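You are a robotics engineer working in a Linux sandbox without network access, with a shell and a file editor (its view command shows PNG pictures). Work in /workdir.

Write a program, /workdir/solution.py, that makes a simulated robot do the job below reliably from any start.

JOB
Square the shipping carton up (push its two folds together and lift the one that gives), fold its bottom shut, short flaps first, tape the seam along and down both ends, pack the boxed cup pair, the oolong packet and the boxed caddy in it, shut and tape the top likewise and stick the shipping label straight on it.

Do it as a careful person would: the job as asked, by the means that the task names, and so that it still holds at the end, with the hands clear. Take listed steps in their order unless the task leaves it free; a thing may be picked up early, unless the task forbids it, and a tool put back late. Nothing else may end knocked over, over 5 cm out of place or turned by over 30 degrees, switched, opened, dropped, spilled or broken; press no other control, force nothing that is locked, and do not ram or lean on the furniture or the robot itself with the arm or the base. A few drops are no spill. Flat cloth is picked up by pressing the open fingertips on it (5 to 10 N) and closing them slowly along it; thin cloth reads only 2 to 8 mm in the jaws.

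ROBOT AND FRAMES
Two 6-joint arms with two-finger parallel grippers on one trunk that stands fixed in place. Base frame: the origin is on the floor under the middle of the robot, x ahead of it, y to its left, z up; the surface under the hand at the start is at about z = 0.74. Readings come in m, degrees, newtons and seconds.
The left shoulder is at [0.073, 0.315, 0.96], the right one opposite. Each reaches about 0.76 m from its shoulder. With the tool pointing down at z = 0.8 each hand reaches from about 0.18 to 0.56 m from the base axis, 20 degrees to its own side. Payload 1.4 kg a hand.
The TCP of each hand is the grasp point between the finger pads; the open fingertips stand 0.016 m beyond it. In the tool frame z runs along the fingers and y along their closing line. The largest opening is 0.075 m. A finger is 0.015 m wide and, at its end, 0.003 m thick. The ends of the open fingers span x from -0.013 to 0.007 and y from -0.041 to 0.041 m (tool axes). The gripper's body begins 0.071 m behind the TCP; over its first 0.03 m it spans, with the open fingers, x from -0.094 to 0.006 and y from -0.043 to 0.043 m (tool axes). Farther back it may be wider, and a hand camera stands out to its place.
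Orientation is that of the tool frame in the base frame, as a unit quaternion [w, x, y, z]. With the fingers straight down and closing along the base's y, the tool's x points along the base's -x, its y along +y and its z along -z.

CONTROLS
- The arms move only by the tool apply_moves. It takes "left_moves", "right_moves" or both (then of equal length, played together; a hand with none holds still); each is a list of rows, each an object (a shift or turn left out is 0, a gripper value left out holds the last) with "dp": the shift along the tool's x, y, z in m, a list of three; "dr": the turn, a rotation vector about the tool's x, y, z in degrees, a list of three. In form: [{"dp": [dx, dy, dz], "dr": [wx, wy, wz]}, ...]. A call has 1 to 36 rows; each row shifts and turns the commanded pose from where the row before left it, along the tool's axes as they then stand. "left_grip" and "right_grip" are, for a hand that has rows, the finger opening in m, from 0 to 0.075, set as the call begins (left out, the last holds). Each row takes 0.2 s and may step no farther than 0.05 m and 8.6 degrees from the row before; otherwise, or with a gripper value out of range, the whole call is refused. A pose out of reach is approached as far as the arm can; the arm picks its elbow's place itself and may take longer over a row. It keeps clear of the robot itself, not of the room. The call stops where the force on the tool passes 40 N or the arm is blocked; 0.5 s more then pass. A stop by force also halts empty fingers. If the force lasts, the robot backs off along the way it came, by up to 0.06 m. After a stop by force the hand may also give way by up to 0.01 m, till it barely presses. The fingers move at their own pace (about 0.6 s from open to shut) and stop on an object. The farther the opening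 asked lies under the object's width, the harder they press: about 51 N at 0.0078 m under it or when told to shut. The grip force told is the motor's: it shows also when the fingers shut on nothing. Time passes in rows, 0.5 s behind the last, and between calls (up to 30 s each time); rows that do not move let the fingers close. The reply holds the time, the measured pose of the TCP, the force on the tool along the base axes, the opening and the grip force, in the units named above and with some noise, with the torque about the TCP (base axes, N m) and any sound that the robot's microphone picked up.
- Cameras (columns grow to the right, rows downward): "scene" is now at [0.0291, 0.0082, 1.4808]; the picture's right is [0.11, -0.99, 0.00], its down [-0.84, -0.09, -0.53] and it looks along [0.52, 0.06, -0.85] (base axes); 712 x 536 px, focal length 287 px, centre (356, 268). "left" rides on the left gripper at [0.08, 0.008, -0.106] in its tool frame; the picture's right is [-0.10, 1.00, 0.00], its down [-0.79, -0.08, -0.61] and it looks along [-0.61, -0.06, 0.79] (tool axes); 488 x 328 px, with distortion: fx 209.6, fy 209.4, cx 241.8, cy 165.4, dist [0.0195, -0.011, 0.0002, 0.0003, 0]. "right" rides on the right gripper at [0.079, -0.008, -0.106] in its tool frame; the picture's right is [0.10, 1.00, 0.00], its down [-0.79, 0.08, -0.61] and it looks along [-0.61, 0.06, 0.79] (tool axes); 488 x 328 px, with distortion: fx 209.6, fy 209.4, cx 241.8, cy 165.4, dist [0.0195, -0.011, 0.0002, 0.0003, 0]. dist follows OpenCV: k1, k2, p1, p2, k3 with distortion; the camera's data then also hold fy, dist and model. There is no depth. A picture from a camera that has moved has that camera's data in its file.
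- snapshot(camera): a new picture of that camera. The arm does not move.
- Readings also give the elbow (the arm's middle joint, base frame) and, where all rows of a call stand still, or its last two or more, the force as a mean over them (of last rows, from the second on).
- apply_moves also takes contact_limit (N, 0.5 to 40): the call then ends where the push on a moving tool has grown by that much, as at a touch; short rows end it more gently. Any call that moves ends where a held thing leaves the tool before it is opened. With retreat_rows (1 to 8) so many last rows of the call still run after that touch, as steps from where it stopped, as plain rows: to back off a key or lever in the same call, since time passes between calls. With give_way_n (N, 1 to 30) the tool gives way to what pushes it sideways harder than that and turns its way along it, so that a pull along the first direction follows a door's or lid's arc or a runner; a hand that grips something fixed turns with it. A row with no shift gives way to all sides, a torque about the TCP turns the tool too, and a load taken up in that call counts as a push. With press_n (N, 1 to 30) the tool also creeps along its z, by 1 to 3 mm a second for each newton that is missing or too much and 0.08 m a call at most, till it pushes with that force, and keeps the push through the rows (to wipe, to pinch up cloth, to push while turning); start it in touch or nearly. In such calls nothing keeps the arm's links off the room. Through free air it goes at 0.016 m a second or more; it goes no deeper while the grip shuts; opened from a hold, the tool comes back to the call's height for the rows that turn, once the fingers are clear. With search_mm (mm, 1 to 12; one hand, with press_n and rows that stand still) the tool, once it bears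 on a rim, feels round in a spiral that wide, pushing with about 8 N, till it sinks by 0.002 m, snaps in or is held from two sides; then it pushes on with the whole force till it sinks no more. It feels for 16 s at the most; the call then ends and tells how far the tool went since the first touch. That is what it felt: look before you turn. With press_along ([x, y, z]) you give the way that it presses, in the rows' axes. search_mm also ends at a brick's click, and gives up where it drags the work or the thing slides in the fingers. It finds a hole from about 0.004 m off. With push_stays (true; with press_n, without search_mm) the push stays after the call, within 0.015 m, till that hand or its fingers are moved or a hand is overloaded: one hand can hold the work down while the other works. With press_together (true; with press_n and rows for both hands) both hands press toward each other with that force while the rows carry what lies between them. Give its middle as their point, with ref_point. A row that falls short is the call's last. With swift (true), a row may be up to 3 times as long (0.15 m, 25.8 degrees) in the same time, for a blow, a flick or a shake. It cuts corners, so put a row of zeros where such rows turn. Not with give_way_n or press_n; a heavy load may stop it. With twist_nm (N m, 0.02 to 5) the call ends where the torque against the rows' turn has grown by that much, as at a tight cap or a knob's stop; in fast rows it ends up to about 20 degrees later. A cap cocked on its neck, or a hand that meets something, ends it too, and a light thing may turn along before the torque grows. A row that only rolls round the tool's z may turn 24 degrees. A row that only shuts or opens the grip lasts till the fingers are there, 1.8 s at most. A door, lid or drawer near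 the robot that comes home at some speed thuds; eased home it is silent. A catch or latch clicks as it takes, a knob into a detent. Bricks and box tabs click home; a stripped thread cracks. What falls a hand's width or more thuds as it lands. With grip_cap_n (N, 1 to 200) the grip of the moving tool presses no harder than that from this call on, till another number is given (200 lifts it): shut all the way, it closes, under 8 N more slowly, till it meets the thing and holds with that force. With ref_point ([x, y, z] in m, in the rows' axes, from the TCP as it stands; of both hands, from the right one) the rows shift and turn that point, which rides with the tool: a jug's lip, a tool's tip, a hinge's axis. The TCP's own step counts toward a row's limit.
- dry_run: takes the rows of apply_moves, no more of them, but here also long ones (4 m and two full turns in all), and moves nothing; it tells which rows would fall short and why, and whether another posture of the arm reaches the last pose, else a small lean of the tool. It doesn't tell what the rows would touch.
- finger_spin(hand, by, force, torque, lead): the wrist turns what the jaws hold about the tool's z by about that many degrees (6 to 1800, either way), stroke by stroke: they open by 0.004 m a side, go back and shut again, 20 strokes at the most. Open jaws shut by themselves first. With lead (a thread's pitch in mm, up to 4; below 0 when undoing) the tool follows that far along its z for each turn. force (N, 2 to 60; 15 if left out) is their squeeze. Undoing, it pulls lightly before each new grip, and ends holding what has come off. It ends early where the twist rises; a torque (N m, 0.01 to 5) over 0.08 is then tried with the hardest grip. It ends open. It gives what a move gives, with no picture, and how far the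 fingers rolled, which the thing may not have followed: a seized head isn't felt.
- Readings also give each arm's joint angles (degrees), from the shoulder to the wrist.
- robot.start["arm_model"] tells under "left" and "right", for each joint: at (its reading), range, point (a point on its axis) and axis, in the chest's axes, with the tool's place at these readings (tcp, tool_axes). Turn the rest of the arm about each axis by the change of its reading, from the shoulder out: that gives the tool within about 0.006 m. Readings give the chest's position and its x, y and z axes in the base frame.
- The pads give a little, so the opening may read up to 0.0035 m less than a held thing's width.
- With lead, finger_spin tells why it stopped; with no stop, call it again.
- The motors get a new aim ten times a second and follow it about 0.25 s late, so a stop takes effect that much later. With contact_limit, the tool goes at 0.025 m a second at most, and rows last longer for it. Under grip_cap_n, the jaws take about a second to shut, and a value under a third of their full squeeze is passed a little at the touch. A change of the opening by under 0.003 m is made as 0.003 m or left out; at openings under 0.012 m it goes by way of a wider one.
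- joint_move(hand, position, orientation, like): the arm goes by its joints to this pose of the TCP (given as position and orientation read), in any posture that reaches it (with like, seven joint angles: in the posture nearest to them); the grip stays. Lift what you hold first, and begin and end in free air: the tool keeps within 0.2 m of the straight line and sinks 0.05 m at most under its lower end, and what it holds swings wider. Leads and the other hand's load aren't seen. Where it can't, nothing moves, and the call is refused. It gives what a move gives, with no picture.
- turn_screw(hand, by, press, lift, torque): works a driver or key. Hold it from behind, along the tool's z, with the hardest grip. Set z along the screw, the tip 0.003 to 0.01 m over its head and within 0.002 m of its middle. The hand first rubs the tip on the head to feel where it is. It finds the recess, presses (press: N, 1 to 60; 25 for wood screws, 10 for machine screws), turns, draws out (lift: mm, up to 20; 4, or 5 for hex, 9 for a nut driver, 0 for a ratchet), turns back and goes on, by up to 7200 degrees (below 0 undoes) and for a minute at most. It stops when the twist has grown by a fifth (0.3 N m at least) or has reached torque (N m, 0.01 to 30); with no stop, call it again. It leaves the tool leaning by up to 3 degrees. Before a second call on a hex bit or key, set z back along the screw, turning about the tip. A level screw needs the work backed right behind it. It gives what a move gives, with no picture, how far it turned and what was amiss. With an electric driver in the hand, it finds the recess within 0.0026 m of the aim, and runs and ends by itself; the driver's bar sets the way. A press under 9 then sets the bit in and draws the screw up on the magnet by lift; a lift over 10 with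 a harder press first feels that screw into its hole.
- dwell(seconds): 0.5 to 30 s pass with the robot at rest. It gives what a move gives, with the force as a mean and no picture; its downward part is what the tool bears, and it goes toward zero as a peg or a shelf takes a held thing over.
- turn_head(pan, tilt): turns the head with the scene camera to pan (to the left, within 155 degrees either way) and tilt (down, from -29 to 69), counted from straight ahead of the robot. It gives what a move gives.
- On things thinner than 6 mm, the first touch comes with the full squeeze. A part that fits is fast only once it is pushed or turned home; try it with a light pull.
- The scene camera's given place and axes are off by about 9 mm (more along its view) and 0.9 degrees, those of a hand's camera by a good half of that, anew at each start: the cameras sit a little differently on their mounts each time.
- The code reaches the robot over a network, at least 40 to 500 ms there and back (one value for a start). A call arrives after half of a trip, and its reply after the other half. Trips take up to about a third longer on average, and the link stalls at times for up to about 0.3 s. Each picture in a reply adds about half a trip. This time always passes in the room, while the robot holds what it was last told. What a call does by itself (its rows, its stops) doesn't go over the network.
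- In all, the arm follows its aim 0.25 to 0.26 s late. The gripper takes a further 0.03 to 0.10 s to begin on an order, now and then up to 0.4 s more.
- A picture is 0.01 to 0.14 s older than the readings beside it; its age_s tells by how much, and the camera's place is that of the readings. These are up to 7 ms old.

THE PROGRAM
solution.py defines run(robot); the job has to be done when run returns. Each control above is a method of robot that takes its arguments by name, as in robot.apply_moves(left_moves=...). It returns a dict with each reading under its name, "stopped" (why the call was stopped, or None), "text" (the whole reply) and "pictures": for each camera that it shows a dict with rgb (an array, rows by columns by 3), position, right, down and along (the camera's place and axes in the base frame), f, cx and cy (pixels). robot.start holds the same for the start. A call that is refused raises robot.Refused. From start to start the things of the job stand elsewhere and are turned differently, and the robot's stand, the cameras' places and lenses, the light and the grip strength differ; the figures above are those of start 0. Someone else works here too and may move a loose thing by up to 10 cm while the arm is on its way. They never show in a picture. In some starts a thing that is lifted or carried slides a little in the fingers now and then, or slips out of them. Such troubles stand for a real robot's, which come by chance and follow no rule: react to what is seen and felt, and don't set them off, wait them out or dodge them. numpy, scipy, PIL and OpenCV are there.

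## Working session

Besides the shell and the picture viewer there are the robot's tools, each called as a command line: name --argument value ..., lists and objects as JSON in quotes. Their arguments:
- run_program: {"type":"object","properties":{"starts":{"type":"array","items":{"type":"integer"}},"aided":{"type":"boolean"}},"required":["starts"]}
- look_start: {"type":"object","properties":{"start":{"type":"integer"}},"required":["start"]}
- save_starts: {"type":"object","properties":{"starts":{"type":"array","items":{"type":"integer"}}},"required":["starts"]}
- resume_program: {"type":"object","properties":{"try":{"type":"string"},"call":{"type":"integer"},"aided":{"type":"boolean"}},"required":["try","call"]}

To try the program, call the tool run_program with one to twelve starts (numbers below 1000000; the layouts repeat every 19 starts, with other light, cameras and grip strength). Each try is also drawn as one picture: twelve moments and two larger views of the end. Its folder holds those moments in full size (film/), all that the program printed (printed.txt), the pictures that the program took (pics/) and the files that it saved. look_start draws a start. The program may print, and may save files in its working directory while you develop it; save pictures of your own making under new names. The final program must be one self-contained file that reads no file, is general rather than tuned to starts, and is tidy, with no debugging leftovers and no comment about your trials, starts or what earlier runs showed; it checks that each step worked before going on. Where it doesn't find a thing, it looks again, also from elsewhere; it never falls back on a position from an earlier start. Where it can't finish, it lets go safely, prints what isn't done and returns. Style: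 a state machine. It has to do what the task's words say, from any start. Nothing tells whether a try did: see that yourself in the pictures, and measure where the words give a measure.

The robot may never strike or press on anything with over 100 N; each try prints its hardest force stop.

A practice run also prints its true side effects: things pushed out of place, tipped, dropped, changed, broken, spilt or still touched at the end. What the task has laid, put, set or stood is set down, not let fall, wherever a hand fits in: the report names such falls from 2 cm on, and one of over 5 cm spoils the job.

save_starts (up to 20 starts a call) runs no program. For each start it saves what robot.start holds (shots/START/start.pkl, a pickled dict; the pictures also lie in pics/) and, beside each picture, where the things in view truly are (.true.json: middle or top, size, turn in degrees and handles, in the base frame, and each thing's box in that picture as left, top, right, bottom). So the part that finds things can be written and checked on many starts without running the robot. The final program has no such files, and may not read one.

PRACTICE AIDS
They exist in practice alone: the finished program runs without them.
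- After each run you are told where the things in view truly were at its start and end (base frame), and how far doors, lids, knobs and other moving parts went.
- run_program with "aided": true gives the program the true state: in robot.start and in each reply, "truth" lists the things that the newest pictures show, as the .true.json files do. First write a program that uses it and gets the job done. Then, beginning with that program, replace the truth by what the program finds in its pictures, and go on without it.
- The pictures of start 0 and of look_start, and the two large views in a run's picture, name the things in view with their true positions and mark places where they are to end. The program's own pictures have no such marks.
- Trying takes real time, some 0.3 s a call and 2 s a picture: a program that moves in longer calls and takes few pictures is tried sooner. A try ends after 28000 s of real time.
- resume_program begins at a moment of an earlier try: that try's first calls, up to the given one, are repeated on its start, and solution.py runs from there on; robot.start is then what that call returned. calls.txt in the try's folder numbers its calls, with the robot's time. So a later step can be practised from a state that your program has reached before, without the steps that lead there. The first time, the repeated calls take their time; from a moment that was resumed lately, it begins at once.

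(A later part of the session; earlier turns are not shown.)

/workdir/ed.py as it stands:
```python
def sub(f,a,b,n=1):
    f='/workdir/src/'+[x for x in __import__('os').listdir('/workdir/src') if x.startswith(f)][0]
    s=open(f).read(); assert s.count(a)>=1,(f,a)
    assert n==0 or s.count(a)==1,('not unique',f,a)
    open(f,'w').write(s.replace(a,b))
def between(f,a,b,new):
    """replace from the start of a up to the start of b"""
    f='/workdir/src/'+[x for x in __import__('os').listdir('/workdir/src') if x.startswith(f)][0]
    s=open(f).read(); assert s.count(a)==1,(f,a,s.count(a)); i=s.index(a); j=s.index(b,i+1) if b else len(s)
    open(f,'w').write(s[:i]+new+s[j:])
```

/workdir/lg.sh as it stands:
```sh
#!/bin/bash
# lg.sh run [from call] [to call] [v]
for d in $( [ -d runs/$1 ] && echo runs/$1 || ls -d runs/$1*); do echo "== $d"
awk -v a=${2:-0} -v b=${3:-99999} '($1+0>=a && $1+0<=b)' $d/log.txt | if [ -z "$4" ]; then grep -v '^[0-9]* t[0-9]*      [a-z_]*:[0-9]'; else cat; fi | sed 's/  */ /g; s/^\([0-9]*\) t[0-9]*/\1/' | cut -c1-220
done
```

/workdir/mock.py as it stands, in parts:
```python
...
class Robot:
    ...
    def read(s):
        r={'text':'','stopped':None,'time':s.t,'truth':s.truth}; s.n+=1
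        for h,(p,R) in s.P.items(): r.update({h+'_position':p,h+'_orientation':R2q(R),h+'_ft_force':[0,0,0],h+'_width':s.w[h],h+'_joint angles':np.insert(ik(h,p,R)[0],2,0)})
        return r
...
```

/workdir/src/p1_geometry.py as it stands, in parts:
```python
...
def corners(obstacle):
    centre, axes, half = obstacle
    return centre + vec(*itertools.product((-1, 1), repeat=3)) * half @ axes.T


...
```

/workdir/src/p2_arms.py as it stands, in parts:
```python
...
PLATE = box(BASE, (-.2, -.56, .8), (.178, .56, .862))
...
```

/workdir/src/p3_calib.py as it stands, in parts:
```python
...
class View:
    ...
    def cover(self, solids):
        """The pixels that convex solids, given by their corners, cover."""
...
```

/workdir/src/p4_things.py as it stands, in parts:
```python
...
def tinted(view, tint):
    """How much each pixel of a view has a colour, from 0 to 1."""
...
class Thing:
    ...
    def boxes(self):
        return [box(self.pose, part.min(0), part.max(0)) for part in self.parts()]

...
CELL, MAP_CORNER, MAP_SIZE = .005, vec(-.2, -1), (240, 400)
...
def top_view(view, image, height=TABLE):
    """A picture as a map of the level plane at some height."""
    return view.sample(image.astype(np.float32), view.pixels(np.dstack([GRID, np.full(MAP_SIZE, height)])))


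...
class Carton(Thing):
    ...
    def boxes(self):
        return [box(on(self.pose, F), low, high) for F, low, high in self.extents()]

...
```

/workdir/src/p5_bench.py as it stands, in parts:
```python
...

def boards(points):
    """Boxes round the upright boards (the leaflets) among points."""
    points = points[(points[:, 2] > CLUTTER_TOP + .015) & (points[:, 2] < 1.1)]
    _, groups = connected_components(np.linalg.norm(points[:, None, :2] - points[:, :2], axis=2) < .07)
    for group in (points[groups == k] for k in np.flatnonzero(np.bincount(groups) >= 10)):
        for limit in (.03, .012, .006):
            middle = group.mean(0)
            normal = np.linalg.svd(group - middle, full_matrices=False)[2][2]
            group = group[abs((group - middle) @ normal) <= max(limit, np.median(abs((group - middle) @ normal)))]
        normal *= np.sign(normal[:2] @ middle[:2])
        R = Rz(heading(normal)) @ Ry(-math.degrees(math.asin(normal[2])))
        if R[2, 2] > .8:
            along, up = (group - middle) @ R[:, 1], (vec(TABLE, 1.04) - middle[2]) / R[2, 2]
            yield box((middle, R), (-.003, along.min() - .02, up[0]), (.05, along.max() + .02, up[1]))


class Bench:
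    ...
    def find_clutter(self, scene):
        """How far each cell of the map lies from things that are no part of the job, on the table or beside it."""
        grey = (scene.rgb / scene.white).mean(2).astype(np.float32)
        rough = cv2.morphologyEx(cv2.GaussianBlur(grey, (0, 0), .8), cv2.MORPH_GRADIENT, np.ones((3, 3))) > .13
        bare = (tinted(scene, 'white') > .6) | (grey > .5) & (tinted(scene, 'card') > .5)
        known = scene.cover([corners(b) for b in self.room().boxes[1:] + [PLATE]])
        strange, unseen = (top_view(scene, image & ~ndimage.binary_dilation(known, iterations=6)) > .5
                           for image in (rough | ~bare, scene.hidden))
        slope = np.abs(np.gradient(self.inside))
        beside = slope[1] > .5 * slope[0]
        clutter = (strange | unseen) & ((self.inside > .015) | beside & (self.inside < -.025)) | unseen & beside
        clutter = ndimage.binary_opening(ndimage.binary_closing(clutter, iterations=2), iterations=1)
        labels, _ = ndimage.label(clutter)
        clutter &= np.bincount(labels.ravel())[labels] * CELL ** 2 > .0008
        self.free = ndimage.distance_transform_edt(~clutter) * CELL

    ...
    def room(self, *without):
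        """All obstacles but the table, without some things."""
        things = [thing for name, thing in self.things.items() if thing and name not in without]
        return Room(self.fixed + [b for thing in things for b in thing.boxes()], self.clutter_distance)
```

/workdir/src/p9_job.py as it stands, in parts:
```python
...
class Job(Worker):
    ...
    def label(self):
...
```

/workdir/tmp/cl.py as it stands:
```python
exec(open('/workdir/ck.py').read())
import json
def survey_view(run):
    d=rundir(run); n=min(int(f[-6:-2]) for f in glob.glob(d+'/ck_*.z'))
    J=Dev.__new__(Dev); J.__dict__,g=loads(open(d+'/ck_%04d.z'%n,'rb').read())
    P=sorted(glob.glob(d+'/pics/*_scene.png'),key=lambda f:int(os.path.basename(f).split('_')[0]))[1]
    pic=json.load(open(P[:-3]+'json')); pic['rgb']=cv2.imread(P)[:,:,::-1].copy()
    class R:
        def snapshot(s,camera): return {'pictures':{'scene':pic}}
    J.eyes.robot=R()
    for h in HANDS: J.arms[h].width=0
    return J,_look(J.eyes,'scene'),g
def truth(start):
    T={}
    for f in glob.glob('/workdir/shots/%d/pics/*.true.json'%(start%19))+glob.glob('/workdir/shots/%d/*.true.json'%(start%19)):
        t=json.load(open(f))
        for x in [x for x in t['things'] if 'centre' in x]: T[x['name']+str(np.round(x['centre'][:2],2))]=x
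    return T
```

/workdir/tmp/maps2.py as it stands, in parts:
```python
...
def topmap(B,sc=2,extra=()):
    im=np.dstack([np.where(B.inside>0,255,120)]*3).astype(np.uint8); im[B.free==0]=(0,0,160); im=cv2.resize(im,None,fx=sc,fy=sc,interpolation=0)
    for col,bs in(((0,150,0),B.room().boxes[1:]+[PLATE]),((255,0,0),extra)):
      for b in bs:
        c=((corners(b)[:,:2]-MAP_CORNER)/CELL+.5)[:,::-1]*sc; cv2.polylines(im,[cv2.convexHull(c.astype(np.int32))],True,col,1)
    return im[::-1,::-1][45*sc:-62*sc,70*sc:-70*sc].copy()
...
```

```bash
cd /workdir; cat > tmp/c2.py <<'EOF'
exec(open('/workdir/tmp/cl.py').read())
def fc(self, scene, thr=.13, fill=False, small=.0008):
    grey = (scene.rgb / scene.white).mean(2).astype(np.float32)
    rough = cv2.morphologyEx(cv2.GaussianBlur(grey, (0, 0), .8), cv2.MORPH_GRADIENT, np.ones((3, 3))) > thr
    bare = (tinted(scene, 'white') > .6) | (grey > .5) & (tinted(scene, 'card') > .5)
    known = scene.cover([corners(b) for b in self.room().boxes[1:] + [PLATE]])
    strange, unseen = (top_view(scene, image & ~ndimage.binary_dilation(known, iterations=6)) > .5
                       for image in (rough | ~bare, scene.hidden))
    slope = np.abs(np.gradient(self.inside))
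    beside = slope[1] > .5 * slope[0]
    clutter = (strange | unseen) & ((self.inside > .015) | beside & (self.inside < -.025)) | unseen & beside
    clutter = ndimage.binary_closing(clutter, iterations=2 if not fill else fill)
    if fill:
        holes,_=ndimage.label(~clutter); clutter|= np.bincount(holes.ravel())[holes]*CELL**2<.004
    clutter = ndimage.binary_opening(clutter, iterations=1)
    labels, _ = ndimage.label(clutter)
    clutter &= np.bincount(labels.ravel())[labels] * CELL ** 2 > small
    self.free = ndimage.distance_transform_edt(~clutter) * CELL
rows=[]
for r in sys.argv[1:]:
    J,v,g=survey_view(r); B=J.bench; B.fixed=B.fixed[:-1]; ims=[]
    for kw in (dict(),dict(fill=2),dict(thr=.09,fill=2),dict(thr=.07,fill=2)):
        fc(B,v,**kw); ims.append(topmap(B,1))
    rows.append(np.hstack(ims))
print(CELL,rows[0].shape)
cv2.imwrite('/workdir/tmp/a.png',np.vstack(rows))
EOF
rm -f tmp/a.png; python3 tmp/c2.py 099_start96 099_start99 098_start77 2>&1 | tail -5; ls -d runs/09[0-9]* | tr '\n' ' '
```

```text
    J,v,g=survey_view(r); B=J.bench; B.fixed=B.fixed[:-1]; ims=[]
          ~~~~~~~~~~~^^^
  File "<string>", line 4, in survey_view
  File "<string>", line 4, in rundir
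IndexError: list index out of range
runs/090_start63 runs/091_start63 runs/092_start76 runs/092_start77 runs/092_start78 runs/092_start79 runs/092_start80 runs/092_start81 runs/092_start82 runs/092_start84 runs/092_start85 runs/092_start86 runs/092_start87 runs/092_start88 runs/093_start77 runs/094_start86 runs/095_start86 runs/096_start86 runs/097_start81 runs/098_start88 runs/099_start100 runs/099_start89 runs/099_start90 runs/099_start91 runs/099_start92 runs/099_start93 runs/099_start94 runs/099_start95 runs/099_start96 runs/099_start97 runs/099_start98 runs/099_start99 
```

```bash
cd /workdir; rm -f tmp/a.png; python3 tmp/c2.py 099_start96 099_start99 092_start77 2>&1 | tail -5; ls -la tmp/a.png
```

```text
0.005 (160, 1160, 3)
-rw-r--r-- 1 agent agent 66505 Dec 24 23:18 tmp/a.png
```

View /workdir/tmp/a.png

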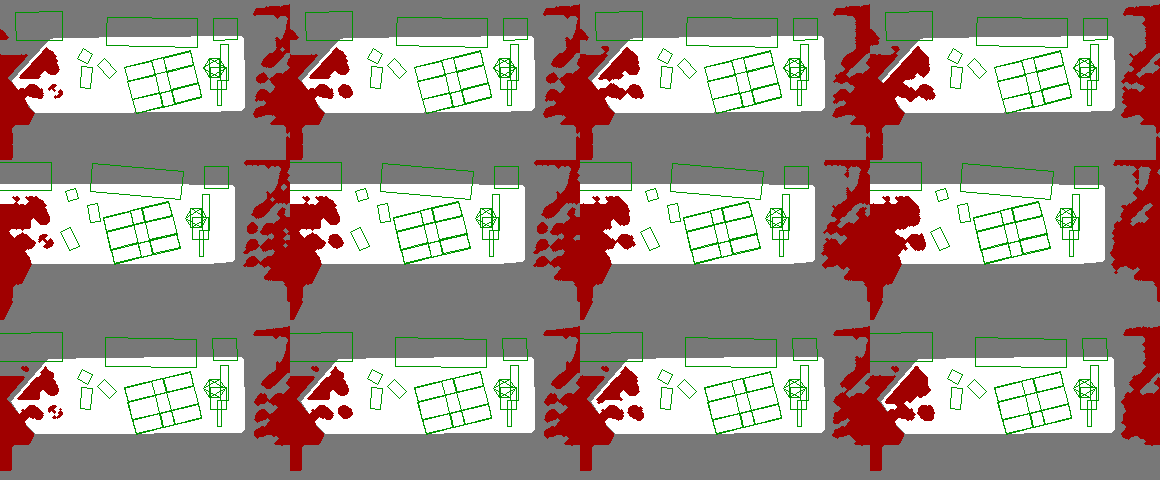

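```bash
cd /workdir; python3 - <<'EOF'
s=open('tmp/c2.py').read()
s=s[:s.index('rows=[]')]+'''
ims=[]
for r in sys.argv[1:]:
    try: J,v,g=survey_view(r)
    except Exception as e: print(r,e); continue
    B=J.bench; B.fixed=B.fixed[:-1]; old=B.free==0
    fc(B,v,thr=.085,fill=2); new=B.free==0
    im=topmap(B,1); m=(new&~old)[::-1,::-1][30:-50,50:-60]; im[m]=(255,0,0)
    im=im[20:130,:].copy(); cv2.putText(im,r[-3:]+' L%d'%(int(r.split('start')[1])%19),(150,105),0,.4,(0,0,0)); ims.append(im)
while len(ims)%5: ims.append(ims[0]*0)
cv2.imwrite('/workdir/tmp/a.png',np.vstack([np.hstack(ims[i:i+5]) for i in range(0,len(ims),5)]))
'''
open('tmp/c3.py','w').write(s)
EOF
rm -f tmp/a.png; python3 tmp/c3.py $(ls -d runs/099* runs/092* runs/08[0-9]_* | sed 's/runs.//' | while read r; do [ -f runs/$r/ck_00*.z ] 2>/dev/null; ls runs/$r/ck_00[0-4]*.z >/dev/null 2>&1 && echo $r; done) 2>&1 | tail -5; ls -la tmp/a.png
```

```text
                                     ~~~~~~~~~^^^^^^^^^^^^^^^^^^^^^^^^^^^^^^^^^^^^^^^^^^^^^^^^^^^^^^
    return _nx.concatenate(arrs, 0, dtype=dtype, casting=casting)
           ~~~~~~~~~~~~~~~^^^^^^^^^^^^^^^^^^^^^^^^^^^^^^^^^^^^^^^
ValueError: need at least one array to concatenatels: cannot access 'tmp/a.png': No such file or directory
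```

View /workdir/tmp/a.png

```text
The path /workdir/tmp/a.png does not exist. Please provide a valid path.
```

```bash
cd /workdir; ls runs/099_start96/ck_*.z | head -2; ls -d runs/08* | tr '\n' ' '; rm -f tmp/a.png; python3 tmp/c3.py $(ls -d runs/099* runs/092* runs/084* | sed 's/runs.//') 2>&1 | tail -5; ls -la tmp/a.png
```

```text
runs/099_start96/ck_0053.z
runs/099_start96/ck_0056.z
runs/080_start20 runs/081_start34 runs/082_start34 runs/083_start32 runs/084_start40 runs/084_start41 runs/084_start44 runs/084_start46 runs/084_start49 runs/084_start50 runs/084_start51 runs/084_start52 runs/084_start53 runs/084_start54 runs/084_start55 runs/084_start56 runs/085_start57 runs/085_start58 runs/085_start61 runs/085_start62 runs/085_start63 runs/085_start66 runs/085_start67 runs/085_start69 runs/085_start70 runs/085_start71 runs/085_start73 runs/085_start75 runs/086_start57 runs/087_start66 runs/088_start57 runs/089_start70 -rw-r--r-- 1 agent agent 199188 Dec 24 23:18 tmp/a.png
```

View /workdir/tmp/a.png

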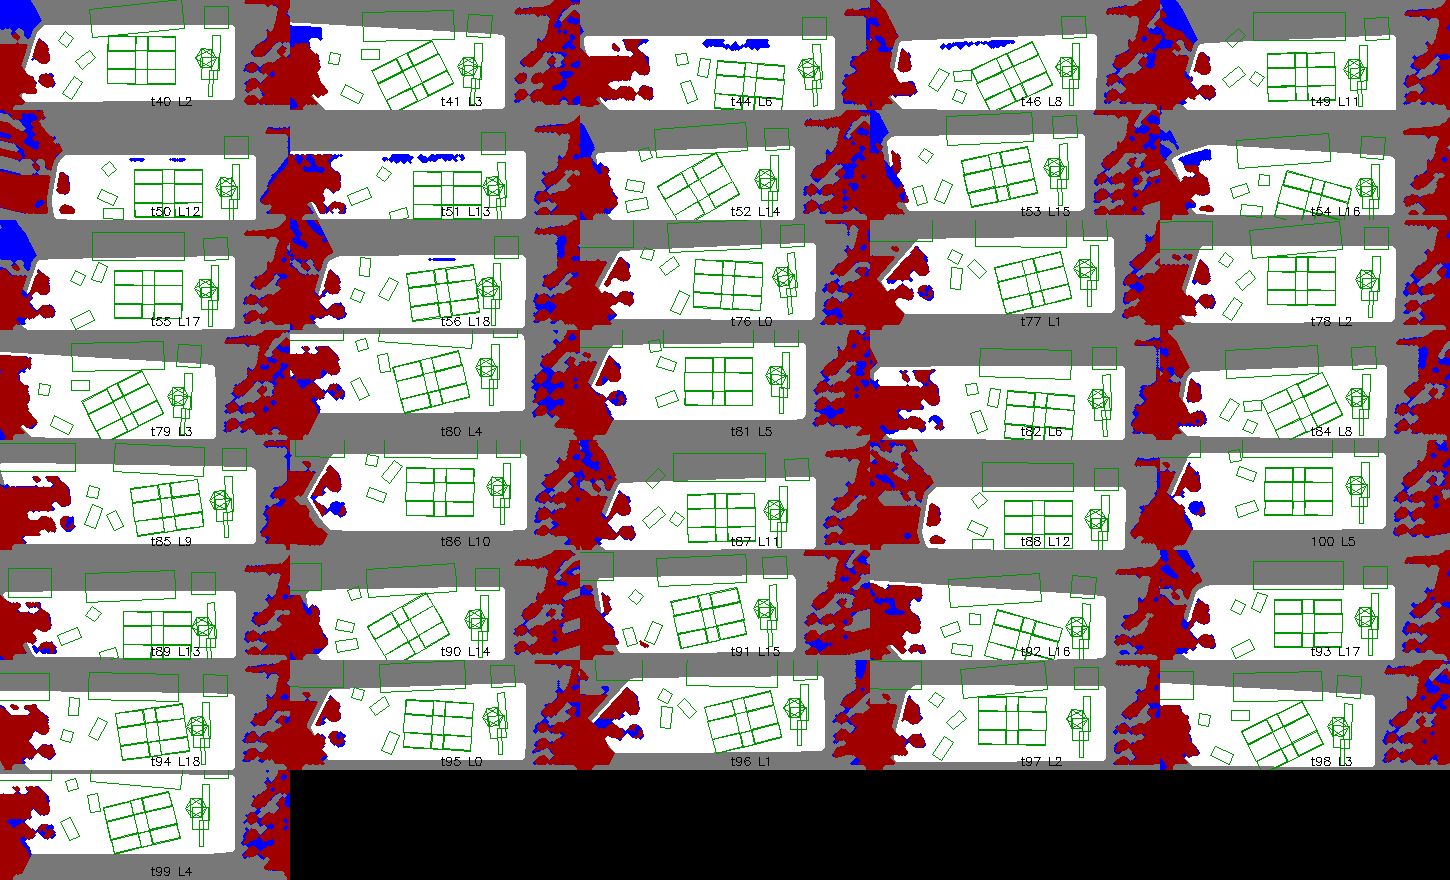

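```bash
cd /workdir; cat > tmp/e.py <<'EOF'
from ed import *
sub('p5','np.ones((3, 3))) > .13','np.ones((3, 3))) > .085')
between('p5','        clutter = ndimage.binary_opening(ndimage.binary_closing(clutter, iterations=2), iterations=1)','        self.free =','''        clutter = ndimage.binary_closing(clutter, iterations=2)
        clutter = ndimage.binary_opening(clutter | (patch_areas(~clutter) < .004))
        clutter &= patch_areas(clutter) > .0008
''')
sub('p5','def boards(points):','''def patch_areas(mask):
    """For each cell of a mask on the map, the area of the patch that it belongs to."""
    labels, _ = ndimage.label(mask)
    return np.bincount(labels.ravel())[labels] * CELL ** 2


def boards(points):''')
EOF
cat ed.py; PYTHONPATH=. python3 tmp/e.py; sed -n '/def find_clutter/,/def further/p' src/p5*; cat m.sh; sed -n 1,200p mock3.py | grep -n "def job" -A28
```

```text
def sub(f,a,b,n=1):
    f='/workdir/src/'+[x for x in __import__('os').listdir('/workdir/src') if x.startswith(f)][0]
    s=open(f).read(); assert s.count(a)>=1,(f,a)
    assert n==0 or s.count(a)==1,('not unique',f,a)
    open(f,'w').write(s.replace(a,b))
def between(f,a,b,new):
    """replace from the start of a up to the start of b"""
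    f='/workdir/src/'+[x for x in __import__('os').listdir('/workdir/src') if x.startswith(f)][0]
    s=open(f).read(); assert s.count(a)==1,(f,a,s.count(a)); i=s.index(a); j=s.index(b,i+1) if b else len(s)
    open(f,'w').write(s[:i]+new+s[j:])
    def find_clutter(self, scene):
        """How far each cell of the map lies from things that are no part of the job, on the table or beside it."""
        grey = (scene.rgb / scene.white).mean(2).astype(np.float32)
        rough = cv2.morphologyEx(cv2.GaussianBlur(grey, (0, 0), .8), cv2.MORPH_GRADIENT, np.ones((3, 3))) > .085
        bare = (tinted(scene, 'white') > .6) | (grey > .5) & (tinted(scene, 'card') > .5)
        known = scene.cover([corners(b) for b in self.room().boxes[1:] + [PLATE]])
        strange, unseen = (top_view(scene, image & ~ndimage.binary_dilation(known, iterations=6)) > .5
                           for image in (rough | ~bare, scene.hidden))
        slope = np.abs(np.gradient(self.inside))
        beside = slope[1] > .5 * slope[0]
        clutter = (strange | unseen) & ((self.inside > .015) | beside & (self.inside < -.025)) | unseen & beside
        clutter = ndimage.binary_closing(clutter, iterations=2)
        clutter = ndimage.binary_opening(clutter | (patch_areas(~clutter) < .004))
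        clutter &= patch_areas(clutter) > .0008
        self.free = ndimage.distance_transform_edt(~clutter) * CELL

    def further_leaflet(self, back):
#!/bin/bash
cd /workdir; echo "$@" | tr ' ' '\n' | xargs -P2 -I{} sh -c 'OMP_NUM_THREADS=1 python3 mock3.py {} > tmp/m{}.txt 2>&1'; for k in "$@"; do cat tmp/m$k.txt | cut -c1-1000; done
93:def job(r):
94-    r,_,seed=r.partition('+')
95-    J=MJ.__new__(MJ); J.__dict__=load_ck(r); J.arms.robot=J.eyes.robot=Mock(J); J.log=[]; J.hits={}; J.frames=[]; J.TRIES=.95; J.setbacks.clear()
96-    J.taken={}; J.troubles=0; J.plan.movable=set(GOODS); J.lost=set(); J.victim=None; J.jammed=bool(os.environ.get("JAM")); J.__dict__.pop("turns",0)
97-    J.missed=np.zeros(3); J.carton.match=1
98-    for D in (J.bench.things, J.packed):
99-        for n, t in D.items():
100-            if n in GOODS and t and not isinstance(t, Good): D[n] = Good(n, np.zeros(3), 0).at(t.pose if D is not J.packed else on(inverse(J.site), t.pose))
101-    if seed: J.rng=np.random.default_rng([int(seed),int(r)]); J.victim=list(GOODS)[int(seed)%3]
102-    for h in HANDS: J.arms[h].adrift=False
103-    if '@' not in r: fresh(J,r)
104-    return J
105-def remap(J,r):
106-    d=rundir(MAPS.get(r,r)); f=sorted(glob.glob(d+'/pics/*scene.png'))[1]; pic=json.load(open(f[:-3]+'json')); pic['rgb']=cv2.imread(f)[:,:,::-1].copy()
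107-    class R:
108-        def snapshot(s,camera): return {'pictures':{'scene':pic}}
109-    old=J.eyes.robot; J.eyes.robot=R(); v=_look(J.eyes); J.eyes.robot=old; a=J.bench.find_table(v); J.bench.find_clutter(v); bk=frame(*J.bench.things['label feeder'].pose[0][:2],a,TABLE); J.bench.fixed[0]=box(bk,(.1,-2,-1),(.3,2,1)); J.bench.fixed.append(J.bench.further_leaflet(bk))
110-def fresh(J,r): remap(J,r); J.gun_rest=None
111-def main():
112-    import contextlib
113-    for r in sys.argv[1:]:
114-        t=time.time(); J=job(r); m=J.arms.robot
115-        try:
116-            with contextlib.redirect_stdout(io.StringIO()): J.run()
117-        except Exception: traceback.print_exc()
118-        print(r,' '.join(J.log),'| %d calls %ds'%(m.calls,time.time()-t),' '.join('%s:%d'%('/'.join(k),v) for k,v in J.hits.items()))
119-#MAIN
120-main()
```

```bash
cd /workdir; ./lg.sh 099_start89 765 812 v
```

```text
== runs/099_start89
765 tape_seam:2548/tape_top l[323 -98 851] e[-3 4 -1] [1 1 -0] F[-2 2 20] w37 r[476 -257 1034] e[-2 2 2] [-0 -0 -0] F[0 -1 -5] w22
766 tape_seam:2548/tape_top l[323 -98 851] e[-3 4 -1] [1 1 -0] F[0 2 20] w37 r[472 -252 1045] e[-4 3 1] [0 0 0] F[-1 -0 -6] w22
767 tape_seam:2548/tape_top l[323 -98 851] e[-3 4 -1] [1 1 -0] F[-2 3 20] w37 r[462 -241 1055] e[0 -1 5] [-0 -1 -1] F[2 -1 -4] w22
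768 tape_seam:2548/tape_top l[323 -98 851] e[-3 4 -1] [1 1 -0] F[-1 2 20] w37 r[459 -240 1046] e[-0 -2 -1] [-1 0 -1] F[2 -1 2] w22
769 tape_seam:2548/tape_top l[323 -98 851] e[-3 4 -1] [1 1 -0] F[-2 2 20] w37 r[430 -209 1048] e[1 -5 -0] [-1 -1 -1] F[2 -0 2] w22
770 tape_seam:2548/tape_top l[323 -98 851] e[-3 4 -1] [1 1 -0] F[-2 3 21] w37 r[395 -173 1049] e[-1 -5 -1] [-1 -0 -1] F[3 -1 3] w22
771 tape_seam:2549/tape_top l[312 -84 876] e[-0 5 -1] [0 0 0] F[2 -1 -1] w36 r[393 -174 1049] e[-2 -5 -1] [-2 -0 -2] F[1 -2 4] w22
772 tape_seam:2550/tape_top l[413 -98 873] e[0 1 2] [-0 -0 0] F[-3 1 -0] w0 r[393 -174 1049] e[-2 -5 -1] [-2 -0 -2] F[1 -2 4] w22
773 tape_seam:2552/tape_top l[412 -98 871] e[-1 1 -0] [0 0 0] F[-4 2 0] w0 r[393 -173 1049] e[-2 -5 -1] [-2 -0 -2] F[1 -2 5] w22
774 tape_seam:2553/tape_top l[416 -101 853] e[3 -2 6] [-1 -1 -0] F[0 0 1] w0 r[393 -173 1050] e[-3 -5 -0] [-2 -0 -2] F[1 -2 4] w22
775 tape_seam:2555/tape_top l[416 -102 852] e[3 -2 4] [-1 -1 -0] F[-0 1 9] w0 r[393 -173 1050] e[-3 -5 -0] [-2 -0 -2] F[2 -1 4] w22
776 tape_seam:2555/tape_top l[415 -101 848] e[2 -2 1] [-1 -0 -0] F[-1 1 15] w0 r[393 -174 1049] e[-3 -5 -1] [-2 -0 -2] F[2 -0 4] w22
777 tape_seam:2556/tape_top l[416 -101 849] e[3 -2 1] [-1 -1 -0] F[0 1 15] w0 r[337 -113 1048] e[-3 -3 -1] [-1 -0 -0] F[3 1 2] w22
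778 tape_seam:2556/tape_top l[415 -101 849] e[2 -2 1] [-1 -1 -0] F[-1 1 15] w0 r[294 -61 1037] e[1 -2 -2] [-2 -1 -1] F[1 -1 5] w22
779 tape_seam:2556/tape_top l[415 -101 848] e[2 -2 0] [-1 -0 -0] F[-1 1 15] w0 r[245 -16 1014] e[0 -6 -7] [-4 -1 -1] F[2 -2 2] w22
780 tape_seam:2556/tape_top l[415 -101 848] e[2 -2 1] [-1 -0 -0] F[-1 1 15] w0 r[230 2 1006] e[0 -8 -10] [-4 -1 -1] F[1 -3 1] w22
781 tape_seam:2556/tape_top l[415 -101 849] e[2 -2 1] [-1 -0 -0] F[-0 1 16] w0 r[212 26 999] e[-4 -2 -11] [-1 1 0] F[-1 -2 -4] w22
782 tape_seam:2556/tape_top l[415 -101 849] e[2 -2 1] [-1 -0 -0] F[-2 -0 16] w0 r[204 31 998] e[-3 -2 -4] [-0 0 -0] F[-0 -2 -3] w22
783 tape_seam:2558/tape_top l[415 -101 849] e[2 -2 1] [-1 -0 -0] F[-1 0 16] w0 r[197 38 985] e[-2 -0 4] [0 -1 -1] F[1 0 -2] w22
784 tape_seam:2558/tape_top l[415 -102 849] e[2 -2 1] [-1 -0 -0] F[-1 0 15] w0 r[201 28 975] e[0 -3 5] [0 -1 -1] F[-3 2 -2] w22
785 tape_seam:2558/tape_top l[415 -102 849] e[2 -2 1] [-1 -0 -0] F[-1 -1 16] w0 r[200 28 961] e[-0 -4 5] [1 -1 -1] F[-4 3 -2] w22
786 tape_seam:2561/tape_top l[415 -102 849] e[2 -2 1] [-1 -0 -1] F[-1 -0 16] w0 r[201 28 936] e[0 -4 7] [0 -1 -1] F[-3 4 -2] w22
787 tape_seam:2565/tape_top l[415 -102 849] e[2 -2 1] [-1 -0 -1] F[-0 0 16] w0 r[217 12 958] e[-1 -2 11] [1 -2 -1] F[-2 4 -5] w22
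788 tape_seam:2565/tape_top l[415 -102 849] e[2 -2 1] [-1 -0 -1] F[-1 0 16] w0 r[233 -0 980] e[-1 2 19] [2 -3 -0] F[-3 4 -3] w22
789 tape_seam:2565/tape_top l[415 -102 849] e[2 -2 1] [-1 -0 -1] F[-1 -0 15] w0 r[251 -15 995] e[1 3 24] [3 -3 -1] F[-2 5 -2] w22
790 tape_seam:2565/tape_top l[415 -102 849] e[2 -2 1] [-1 -1 -1] F[-1 1 16] w0 r[265 -28 1004] e[1 4 27] [4 -3 -0] F[-3 4 -2] w22
791 tape_seam:2568/tape_top l[415 -102 849] e[2 -3 1] [-1 -1 -1] F[-0 -0 16] w0 r[236 -6 984] e[-2 1 3] [1 -1 0] F[1 -3 -4] w22
792 tape_seam:2569/tape_top l[416 -98 889] e[3 2 -2] [0 0 0] F[0 -0 -1] w0
793 tape_seam:2570/tape_top l[211 407 982] e[-2 -0 2] [0 -0 0] F[2 -0 1] w0
794 tape_seam:2571/tape_top r[240 -12 1083] e[-2 -2 9] [2 -1 -0] F[-1 0 -6] w22
796 put:1920/tape_seam l[210 407 981] e[-4 -1 1] [-0 0 0] F[2 1 0] w0 r[350 -319 855] e[55 -20 58] [-7 -16 -4] F[-10 -3 28] w22
798 hold put:1921/tape_seam m0.55 n109 w22 [-4 0 -9] [1 5 1] tape gun at [447 -496 884] -51 | err [-0 -2 -2] [-0 -4 -17] yaw 2 tilt 11
799 put:1923/tape_seam r[342 -315 859] e[50 -20 46] [-6 -15 -4] F[4 -5 5] w22
800 put:1924/tape_seam r[339 -316 856] e[48 -22 43] [-8 -14 -4] F[2 -9 19] w22
801 >> put:1925/tape_seam stopped in row 5 (right hand): the force on the tool passed its limit at 44 N (the readings are from after the stop); the commanded pose is now the measured one
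801 put:1925/tape_seam r[347 -316 860] e[0 0 0] [0 0 0] F[1 -1 3] w22
802 put:1927/tape_seam r[348 -314 863] e[2 2 2] [0 -0 0] F[-0 -2 7] w52
803 put:1928/tape_seam r[323 -306 860] e[32 -11 25] [-4 -8 -2] F[1 -4 6] w52
805 MISS put:1931/tape_seam m0.14 n147 moved [0 0 0] tape gun at [392 -472 769] -50 | err [-45 32 -39] [-53 40 -84] yaw -0 tilt 34
808 watch:1786/check_tape l[283 -89 937] e[-1 1 -2] [0 0 -0] F[-2 2 -1] w0 r[377 -238 920] e[-2 -0 -3] [-0 1 -0] F[-3 -0 0] w52
811 MISS check_tape:2580/tape_seam m0.04 n377 moved [0 0 0] carton at [372 -152 790] 44 [89 90 85 88 87 90 90 87 89] | err [-9 86 0] yaw -32.2 true [90 ? 90 ? ? 87 87 56 53] tilt 90
811 SETBACK tape_top the flaps are not shut
812 attempt:2201/back_off r[377 -238 920] e[-2 -0 -3] [-0 1 -0] F[-3 1 -1] w52
```

```bash
cd /workdir; for r in 099_start89 099_start90 099_start91 099_start93 099_start94 099_start97; do echo $r; grep -E "tape_seam:25(58|61|65)|snap" runs/$r/log.txt | sed 's/  */ /g; s/^\([0-9]*\) t[0-9]*/\1/; s/l\[[^w]*w[0-9]* //' | cut -c1-120; done; sed -n '/^def roller/,/^def /p;/TAPING_GRIP/p' src/p6*; sed -n '/^class Gun/,/^def /p' src/p4*
```

```text
099_start89
405 tape_seam:2558/tape_bottom r[195 28 1054] e[1 1 3] [0 -0 0] F[-0 0 -2] w22
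406 >> tape_seam:2558/tape_bottom heard: rip
406 tape_seam:2558/tape_bottom r[198 22 1046] e[3 0 5] [1 -0 -1] F[-4 2 -2] w22
407 >> tape_seam:2558/tape_bottom heard: rip
407 tape_seam:2558/tape_bottom r[198 21 1033] e[3 -1 5] [1 -0 -1] F[-4 4 -2] w22
408 >> tape_seam:2561/tape_bottom heard: rip
408 tape_seam:2561/tape_bottom r[197 21 1004] e[2 -1 3] [0 -1 -1] F[-3 3 -2] w22
409 tape_seam:2565/tape_bottom r[214 5 1031] e[1 -1 9] [2 -1 -0] F[-2 2 -6] w22
410 >> tape_seam:2565/tape_bottom heard: snap
410 tape_seam:2565/tape_bottom r[232 -9 1046] e[0 -0 10] [2 -1 -0] F[-4 2 -6] w22
783 tape_seam:2558/tape_top r[197 38 985] e[-2 -0 4] [0 -1 -1] F[1 0 -2] w22
784 tape_seam:2558/tape_top r[201 28 975] e[0 -3 5] [0 -1 -1] F[-3 2 -2] w22
785 tape_seam:2558/tape_top r[200 28 961] e[-0 -4 5] [1 -1 -1] F[-4 3 -2] w22
786 tape_seam:2561/tape_top r[201 28 936] e[0 -4 7] [0 -1 -1] F[-3 4 -2] w22
787 tape_seam:2565/tape_top r[217 12 958] e[-1 -2 11] [1 -2 -1] F[-2 4 -5] w22
788 tape_seam:2565/tape_top r[233 -0 980] e[-1 2 19] [2 -3 -0] F[-3 4 -3] w22
789 tape_seam:2565/tape_top r[251 -15 995] e[1 3 24] [3 -3 -1] F[-2 5 -2] w22
790 tape_seam:2565/tape_top r[265 -28 1004] e[1 4 27] [4 -3 -0] F[-3 4 -2] w22
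099_start90
337 tape_seam:2558/tape_bottom r[197 134 1054] e[-0 -0 -0] [-0 0 0] F[0 0 -4] w22
338 >> tape_seam:2558/tape_bottom heard: rip
338 tape_seam:2558/tape_bottom r[200 129 1045] e[1 -1 -0] [1 0 -1] F[-3 2 -3] w22
339 >> tape_seam:2558/tape_bottom heard: rip
339 tape_seam:2558/tape_bottom r[201 129 1037] e[2 -1 3] [1 0 -1] F[-3 2 -2] w22
340 >> tape_seam:2561/tape_bottom heard: rip
340 tape_seam:2561/tape_bottom r[200 129 1005] e[2 -1 -2] [-0 0 -1] F[-2 3 -2] w22
341 tape_seam:2565/tape_bottom r[219 116 1030] e[-0 -1 2] [0 -1 0] F[-3 2 -5] w22
342 >> tape_seam:2565/tape_bottom heard: snap
342 tape_seam:2565/tape_bottom r[236 103 1045] e[-3 -0 2] [0 -1 1] F[-3 2 -6] w22
653 >> tape_seam:2548/tape_top heard: snap, rip
672 tape_seam:2558/tape_top r[213 127 984] e[2 0 -1] [-0 0 -0] F[0 -1 -2] w22
673 >> tape_seam:2558/tape_top heard: rip
673 tape_seam:2558/tape_top r[216 119 977] e[2 -3 -0] [-0 0 -1] F[-3 2 -2] w22
674 >> tape_seam:2558/tape_top heard: rip
674 tape_seam:2558/tape_top r[216 121 963] e[2 -2 -2] [-1 -0 -1] F[-3 2 -2] w22
675 >> tape_seam:2561/tape_top heard: rip, snap, rip
675 tape_seam:2561/tape_top r[217 121 938] e[2 -2 -1] [-1 -0 -1] F[-4 3 -3] w22
676 tape_seam:2565/tape_top r[235 107 960] e[2 -0 1] [-0 -1 -0] F[-1 4 -5] w22
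677 >> tape_seam:2565/tape_top heard: snap
677 tape_seam:2565/tape_top r[251 91 975] e[-1 -1 2] [-0 -1 0] F[-3 3 -4] w22
099_start91
355 tape_seam:2558/tape_bottom r[205 85 1045] e[1 2 -3] [-0 0 0] F[1 -0 -3] w22
356 >> tape_seam:2558/tape_bottom heard: rip
356 tape_seam:2558/tape_bottom r[208 80 1040] e[2 0 -2] [0 0 -1] F[-3 2 -2] w22
357 >> tape_seam:2558/tape_bottom heard: rip
357 tape_seam:2558/tape_bottom r[208 79 1030] e[2 -1 -1] [0 0 -1] F[-4 3 -2] w22
358 >> tape_seam:2561/tape_bottom heard: rip
358 tape_seam:2561/tape_bottom r[207 78 1003] e[2 -2 -0] [0 -0 -1] F[-4 2 -1] w22
359 tape_seam:2565/tape_bottom r[228 67 1029] e[1 -2 6] [1 -1 -0] F[-2 2 -6] w22
360 >> tape_seam:2565/tape_bottom heard: snap
360 tape_seam:2565/tape_bottom r[246 56 1042] e[-0 -1 5] [1 -1 -0] F[-3 3 -6] w22
698 >> tape_seam:2548/tape_top heard: snap, rip
717 tape_seam:2558/tape_top r[229 105 977] e[3 -1 -4] [-0 0 -0] F[0 -0 -2] w22
718 >> tape_seam:2558/tape_top heard: rip
718 tape_seam:2558/tape_top r[231 98 971] e[2 -2 -4] [0 0 -0] F[-4 3 -2] w22
719 >> tape_seam:2558/tape_top heard: rip
719 tape_seam:2558/tape_top r[232 99 960] e[2 -2 -4] [-0 0 -0] F[-4 3 -2] w22
720 >> tape_seam:2561/tape_top heard: rip, snap, rip
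720 tape_seam:2561/tape_top r[232 98 935] e[3 -2 -3] [0 0 -0] F[-2 2 -2] w22
721 >> tape_seam:2565/tape_top heard: snap, rip
721 tape_seam:2565/tape_top r[250 85 959] e[2 -1 1] [1 -1 -0] F[-2 4 -5] w22
725 >> tape_seam:2571/tape_top heard: snap
099_start93
341 tape_seam:2558/tape_bottom r[215 97 1051] e[0 -0 -1] [0 -0 -0] F[0 -0 -2] w22
342 >> tape_seam:2558/tape_bottom heard: rip
342 tape_seam:2558/tape_bottom r[218 93 1044] e[1 -1 1] [0 0 -1] F[-3 3 -2] w22
343 >> tape_seam:2558/tape_bottom heard: rip
343 tape_seam:2558/tape_bottom r[218 93 1031] e[2 -2 1] [1 -0 -1] F[-3 2 -2] w22
344 >> tape_seam:2561/tape_bottom heard: rip
344 tape_seam:2561/tape_bottom r[218 92 1005] e[1 -2 0] [0 -0 -1] F[-3 3 -2] w22
345 tape_seam:2565/tape_bottom r[235 78 1029] e[0 -1 4] [1 -1 -0] F[-3 4 -5] w22
346 >> tape_seam:2565/tape_bottom heard: snap
346 tape_seam:2565/tape_bottom r[252 63 1043] e[-2 0 4] [1 -1 0] F[-3 2 -5] w22
627 >> tape_seam:2548/tape_top heard: snap, rip
646 tape_seam:2558/tape_top r[215 62 978] e[3 -0 -2] [0 0 -0] F[-0 -0 -2] w22
647 >> tape_seam:2558/tape_top heard: rip
647 tape_seam:2558/tape_top r[218 55 971] e[3 -2 -2] [-0 0 -1] F[-4 2 -1] w22
648 >> tape_seam:2558/tape_top heard: rip
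648 tape_seam:2558/tape_top r[218 55 960] e[2 -3 -1] [-0 -0 -1] F[-4 3 -2] w22
649 >> tape_seam:2561/tape_top heard: rip, snap, rip
649 tape_seam:2561/tape_top r[219 55 933] e[3 -3 -2] [-0 -0 -1] F[-4 4 -1] w22
650 >> tape_seam:2565/tape_top heard: snap, rip
650 tape_seam:2565/tape_top r[237 41 958] e[2 -2 4] [1 -1 -0] F[-2 4 -5] w22
654 >> tape_seam:2571/tape_top heard: snap
099_start94
341 tape_seam:2558/tape_bottom r[182 41 1051] e[1 0 0] [0 0 0] F[0 -0 -3] w22
342 >> tape_seam:2558/tape_bottom heard: rip
342 tape_seam:2558/tape_bottom r[185 36 1045] e[3 -1 2] [1 1 -0] F[-2 2 -2] w22
343 >> tape_seam:2558/tape_bottom heard: rip
343 tape_seam:2558/tape_bottom r[185 36 1034] e[3 -2 3] [1 0 -0] F[-3 3 -2] w22
344 >> tape_seam:2561/tape_bottom heard: rip
344 tape_seam:2561/tape_bottom r[185 36 1005] e[3 -3 1] [1 0 -0] F[-3 2 -2] w22
345 tape_seam:2565/tape_bottom r[204 21 1035] e[2 -4 10] [2 -1 -0] F[-2 2 -5] w22
346 >> tape_seam:2565/tape_bottom heard: snap
346 tape_seam:2565/tape_bottom r[223 8 1050] e[1 -2 10] [2 -1 -0] F[-4 2 -5] w22
659 >> tape_seam:2548/tape_top heard: snap, rip, snap, rip
660 >> tape_seam:2548/tape_top heard: snap, rip
679 tape_seam:2558/tape_top r[194 40 978] e[2 -0 -3] [0 1 1] F[-0 0 -3] w22
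680 tape_seam:2558/tape_top r[198 34 973] e[4 -3 -2] [0 0 -1] F[-2 2 -3] w22
681 >> tape_seam:2558/tape_top heard: rip
681 tape_seam:2558/tape_top r[198 34 961] e[3 -3 -2] [0 0 -1] F[-5 3 -2] w22
682 >> tape_seam:2561/tape_top heard: rip, snap, rip
682 tape_seam:2561/tape_top r[199 33 935] e[4 -5 -2] [0 0 -1] F[-3 3 -2] w22
683 tape_seam:2565/tape_top r[218 20 963] e[4 -3 6] [1 -1 -1] F[-1 3 -6] w22
684 >> tape_seam:2565/tape_top heard: snap
684 tape_seam:2565/tape_top r[234 5 977] e[1 -2 5] [1 -1 0] F[-2 3 -4] w22
099_start97
324 tape_seam:2558/tape_bottom r[202 110 1052] e[-1 0 2] [0 -0 -0] F[1 0 -2] w22
325 tape_seam:2558/tape_bottom r[206 104 1043] e[0 -2 3] [0 -0 -1] F[-4 3 -3] w22
326 >> tape_seam:2558/tape_bottom heard: rip
326 tape_seam:2558/tape_bottom r[206 105 1030] e[-0 -2 3] [-0 -1 -1] F[-4 2 -2] w22
327 >> tape_seam:2561/tape_bottom heard: rip
327 tape_seam:2561/tape_bottom r[206 105 1002] e[-0 -3 2] [-0 -1 -1] F[-4 3 -1] w22
328 tape_seam:2565/tape_bottom r[227 92 1027] e[0 -2 7] [0 -1 -0] F[-3 2 -4] w22
329 >> tape_seam:2565/tape_bottom heard: snap
329 tape_seam:2565/tape_bottom r[244 79 1041] e[-1 -1 6] [0 -1 -0] F[-3 2 -5] w22
734 >> tape_seam:2548/tape_top heard: snap, rip
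753 tape_seam:2558/tape_top r[251 55 976] e[1 1 -4] [-0 0 -0] F[2 0 -2] w22
754 >> tape_seam:2558/tape_top heard: rip
754 tape_seam:2558/tape_top r[254 47 970] e[3 -2 -3] [-1 -0 -1] F[-3 2 -3] w22
755 >> tape_seam:2558/tape_top heard: rip
755 tape_seam:2558/tape_top r[253 48 958] e[2 -1 -3] [-1 -0 -1] F[-4 2 -3] w22
756 >> tape_seam:2561/tape_top heard: rip, snap, rip
756 tape_seam:2561/tape_top r[253 47 931] e[2 -3 -3] [-0 -0 -1] F[-2 4 -2] w22
757 tape_seam:2565/tape_top r[272 37 958] e[2 1 4] [0 -1 -0] F[-2 4 -4] w22
758 >> tape_seam:2565/tape_top heard: snap
758 tape_seam:2565/tape_top r[290 23 973] e[-0 1 4] [0 -1 -0] F[-3 2 -4] w22
TAPING_GRIP = vec(-.197, .033, -.006), Ry(-10) @ Rz(180) @ DOWN
def roller(y, z, lean=0):
    """The gun's pose with its roller in the plane of the seam, and its handle leaning to the left."""
    return vec(0, y, z), Rx(-lean) @ UPRIGHT


def bridging(z):
class Gun(Thing):
    """The tape gun.  Its frame is at the roller, with x away from the handle and z along the roller."""
    HEIGHT = .029
    ROLL, HANDLE = drum(-.104, .0595, .053, -.0255, .0255), cuboid((-.294, .023, -.0155), (-.165, .043, .0155))

    def __init__(self, pose):
        super().__init__('tape gun', 'gun', pose, [self.ROLL, self.HANDLE])

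    def boxes(self):
        roll = [box(on(self.pose, frame(-.104, .0595, a)), (-.046, -.027, -.026), (.046, .027, .026)) for a in (0, 60, 120)]
        return roll + [super().boxes()[1], box(self.pose, (-.165, -.008, -.029), (.012, .03, .026)),
                       box(self.pose, (-.21, 0, -.029), (-.1, .08, -.024))]


def find_gun(view, others):
```

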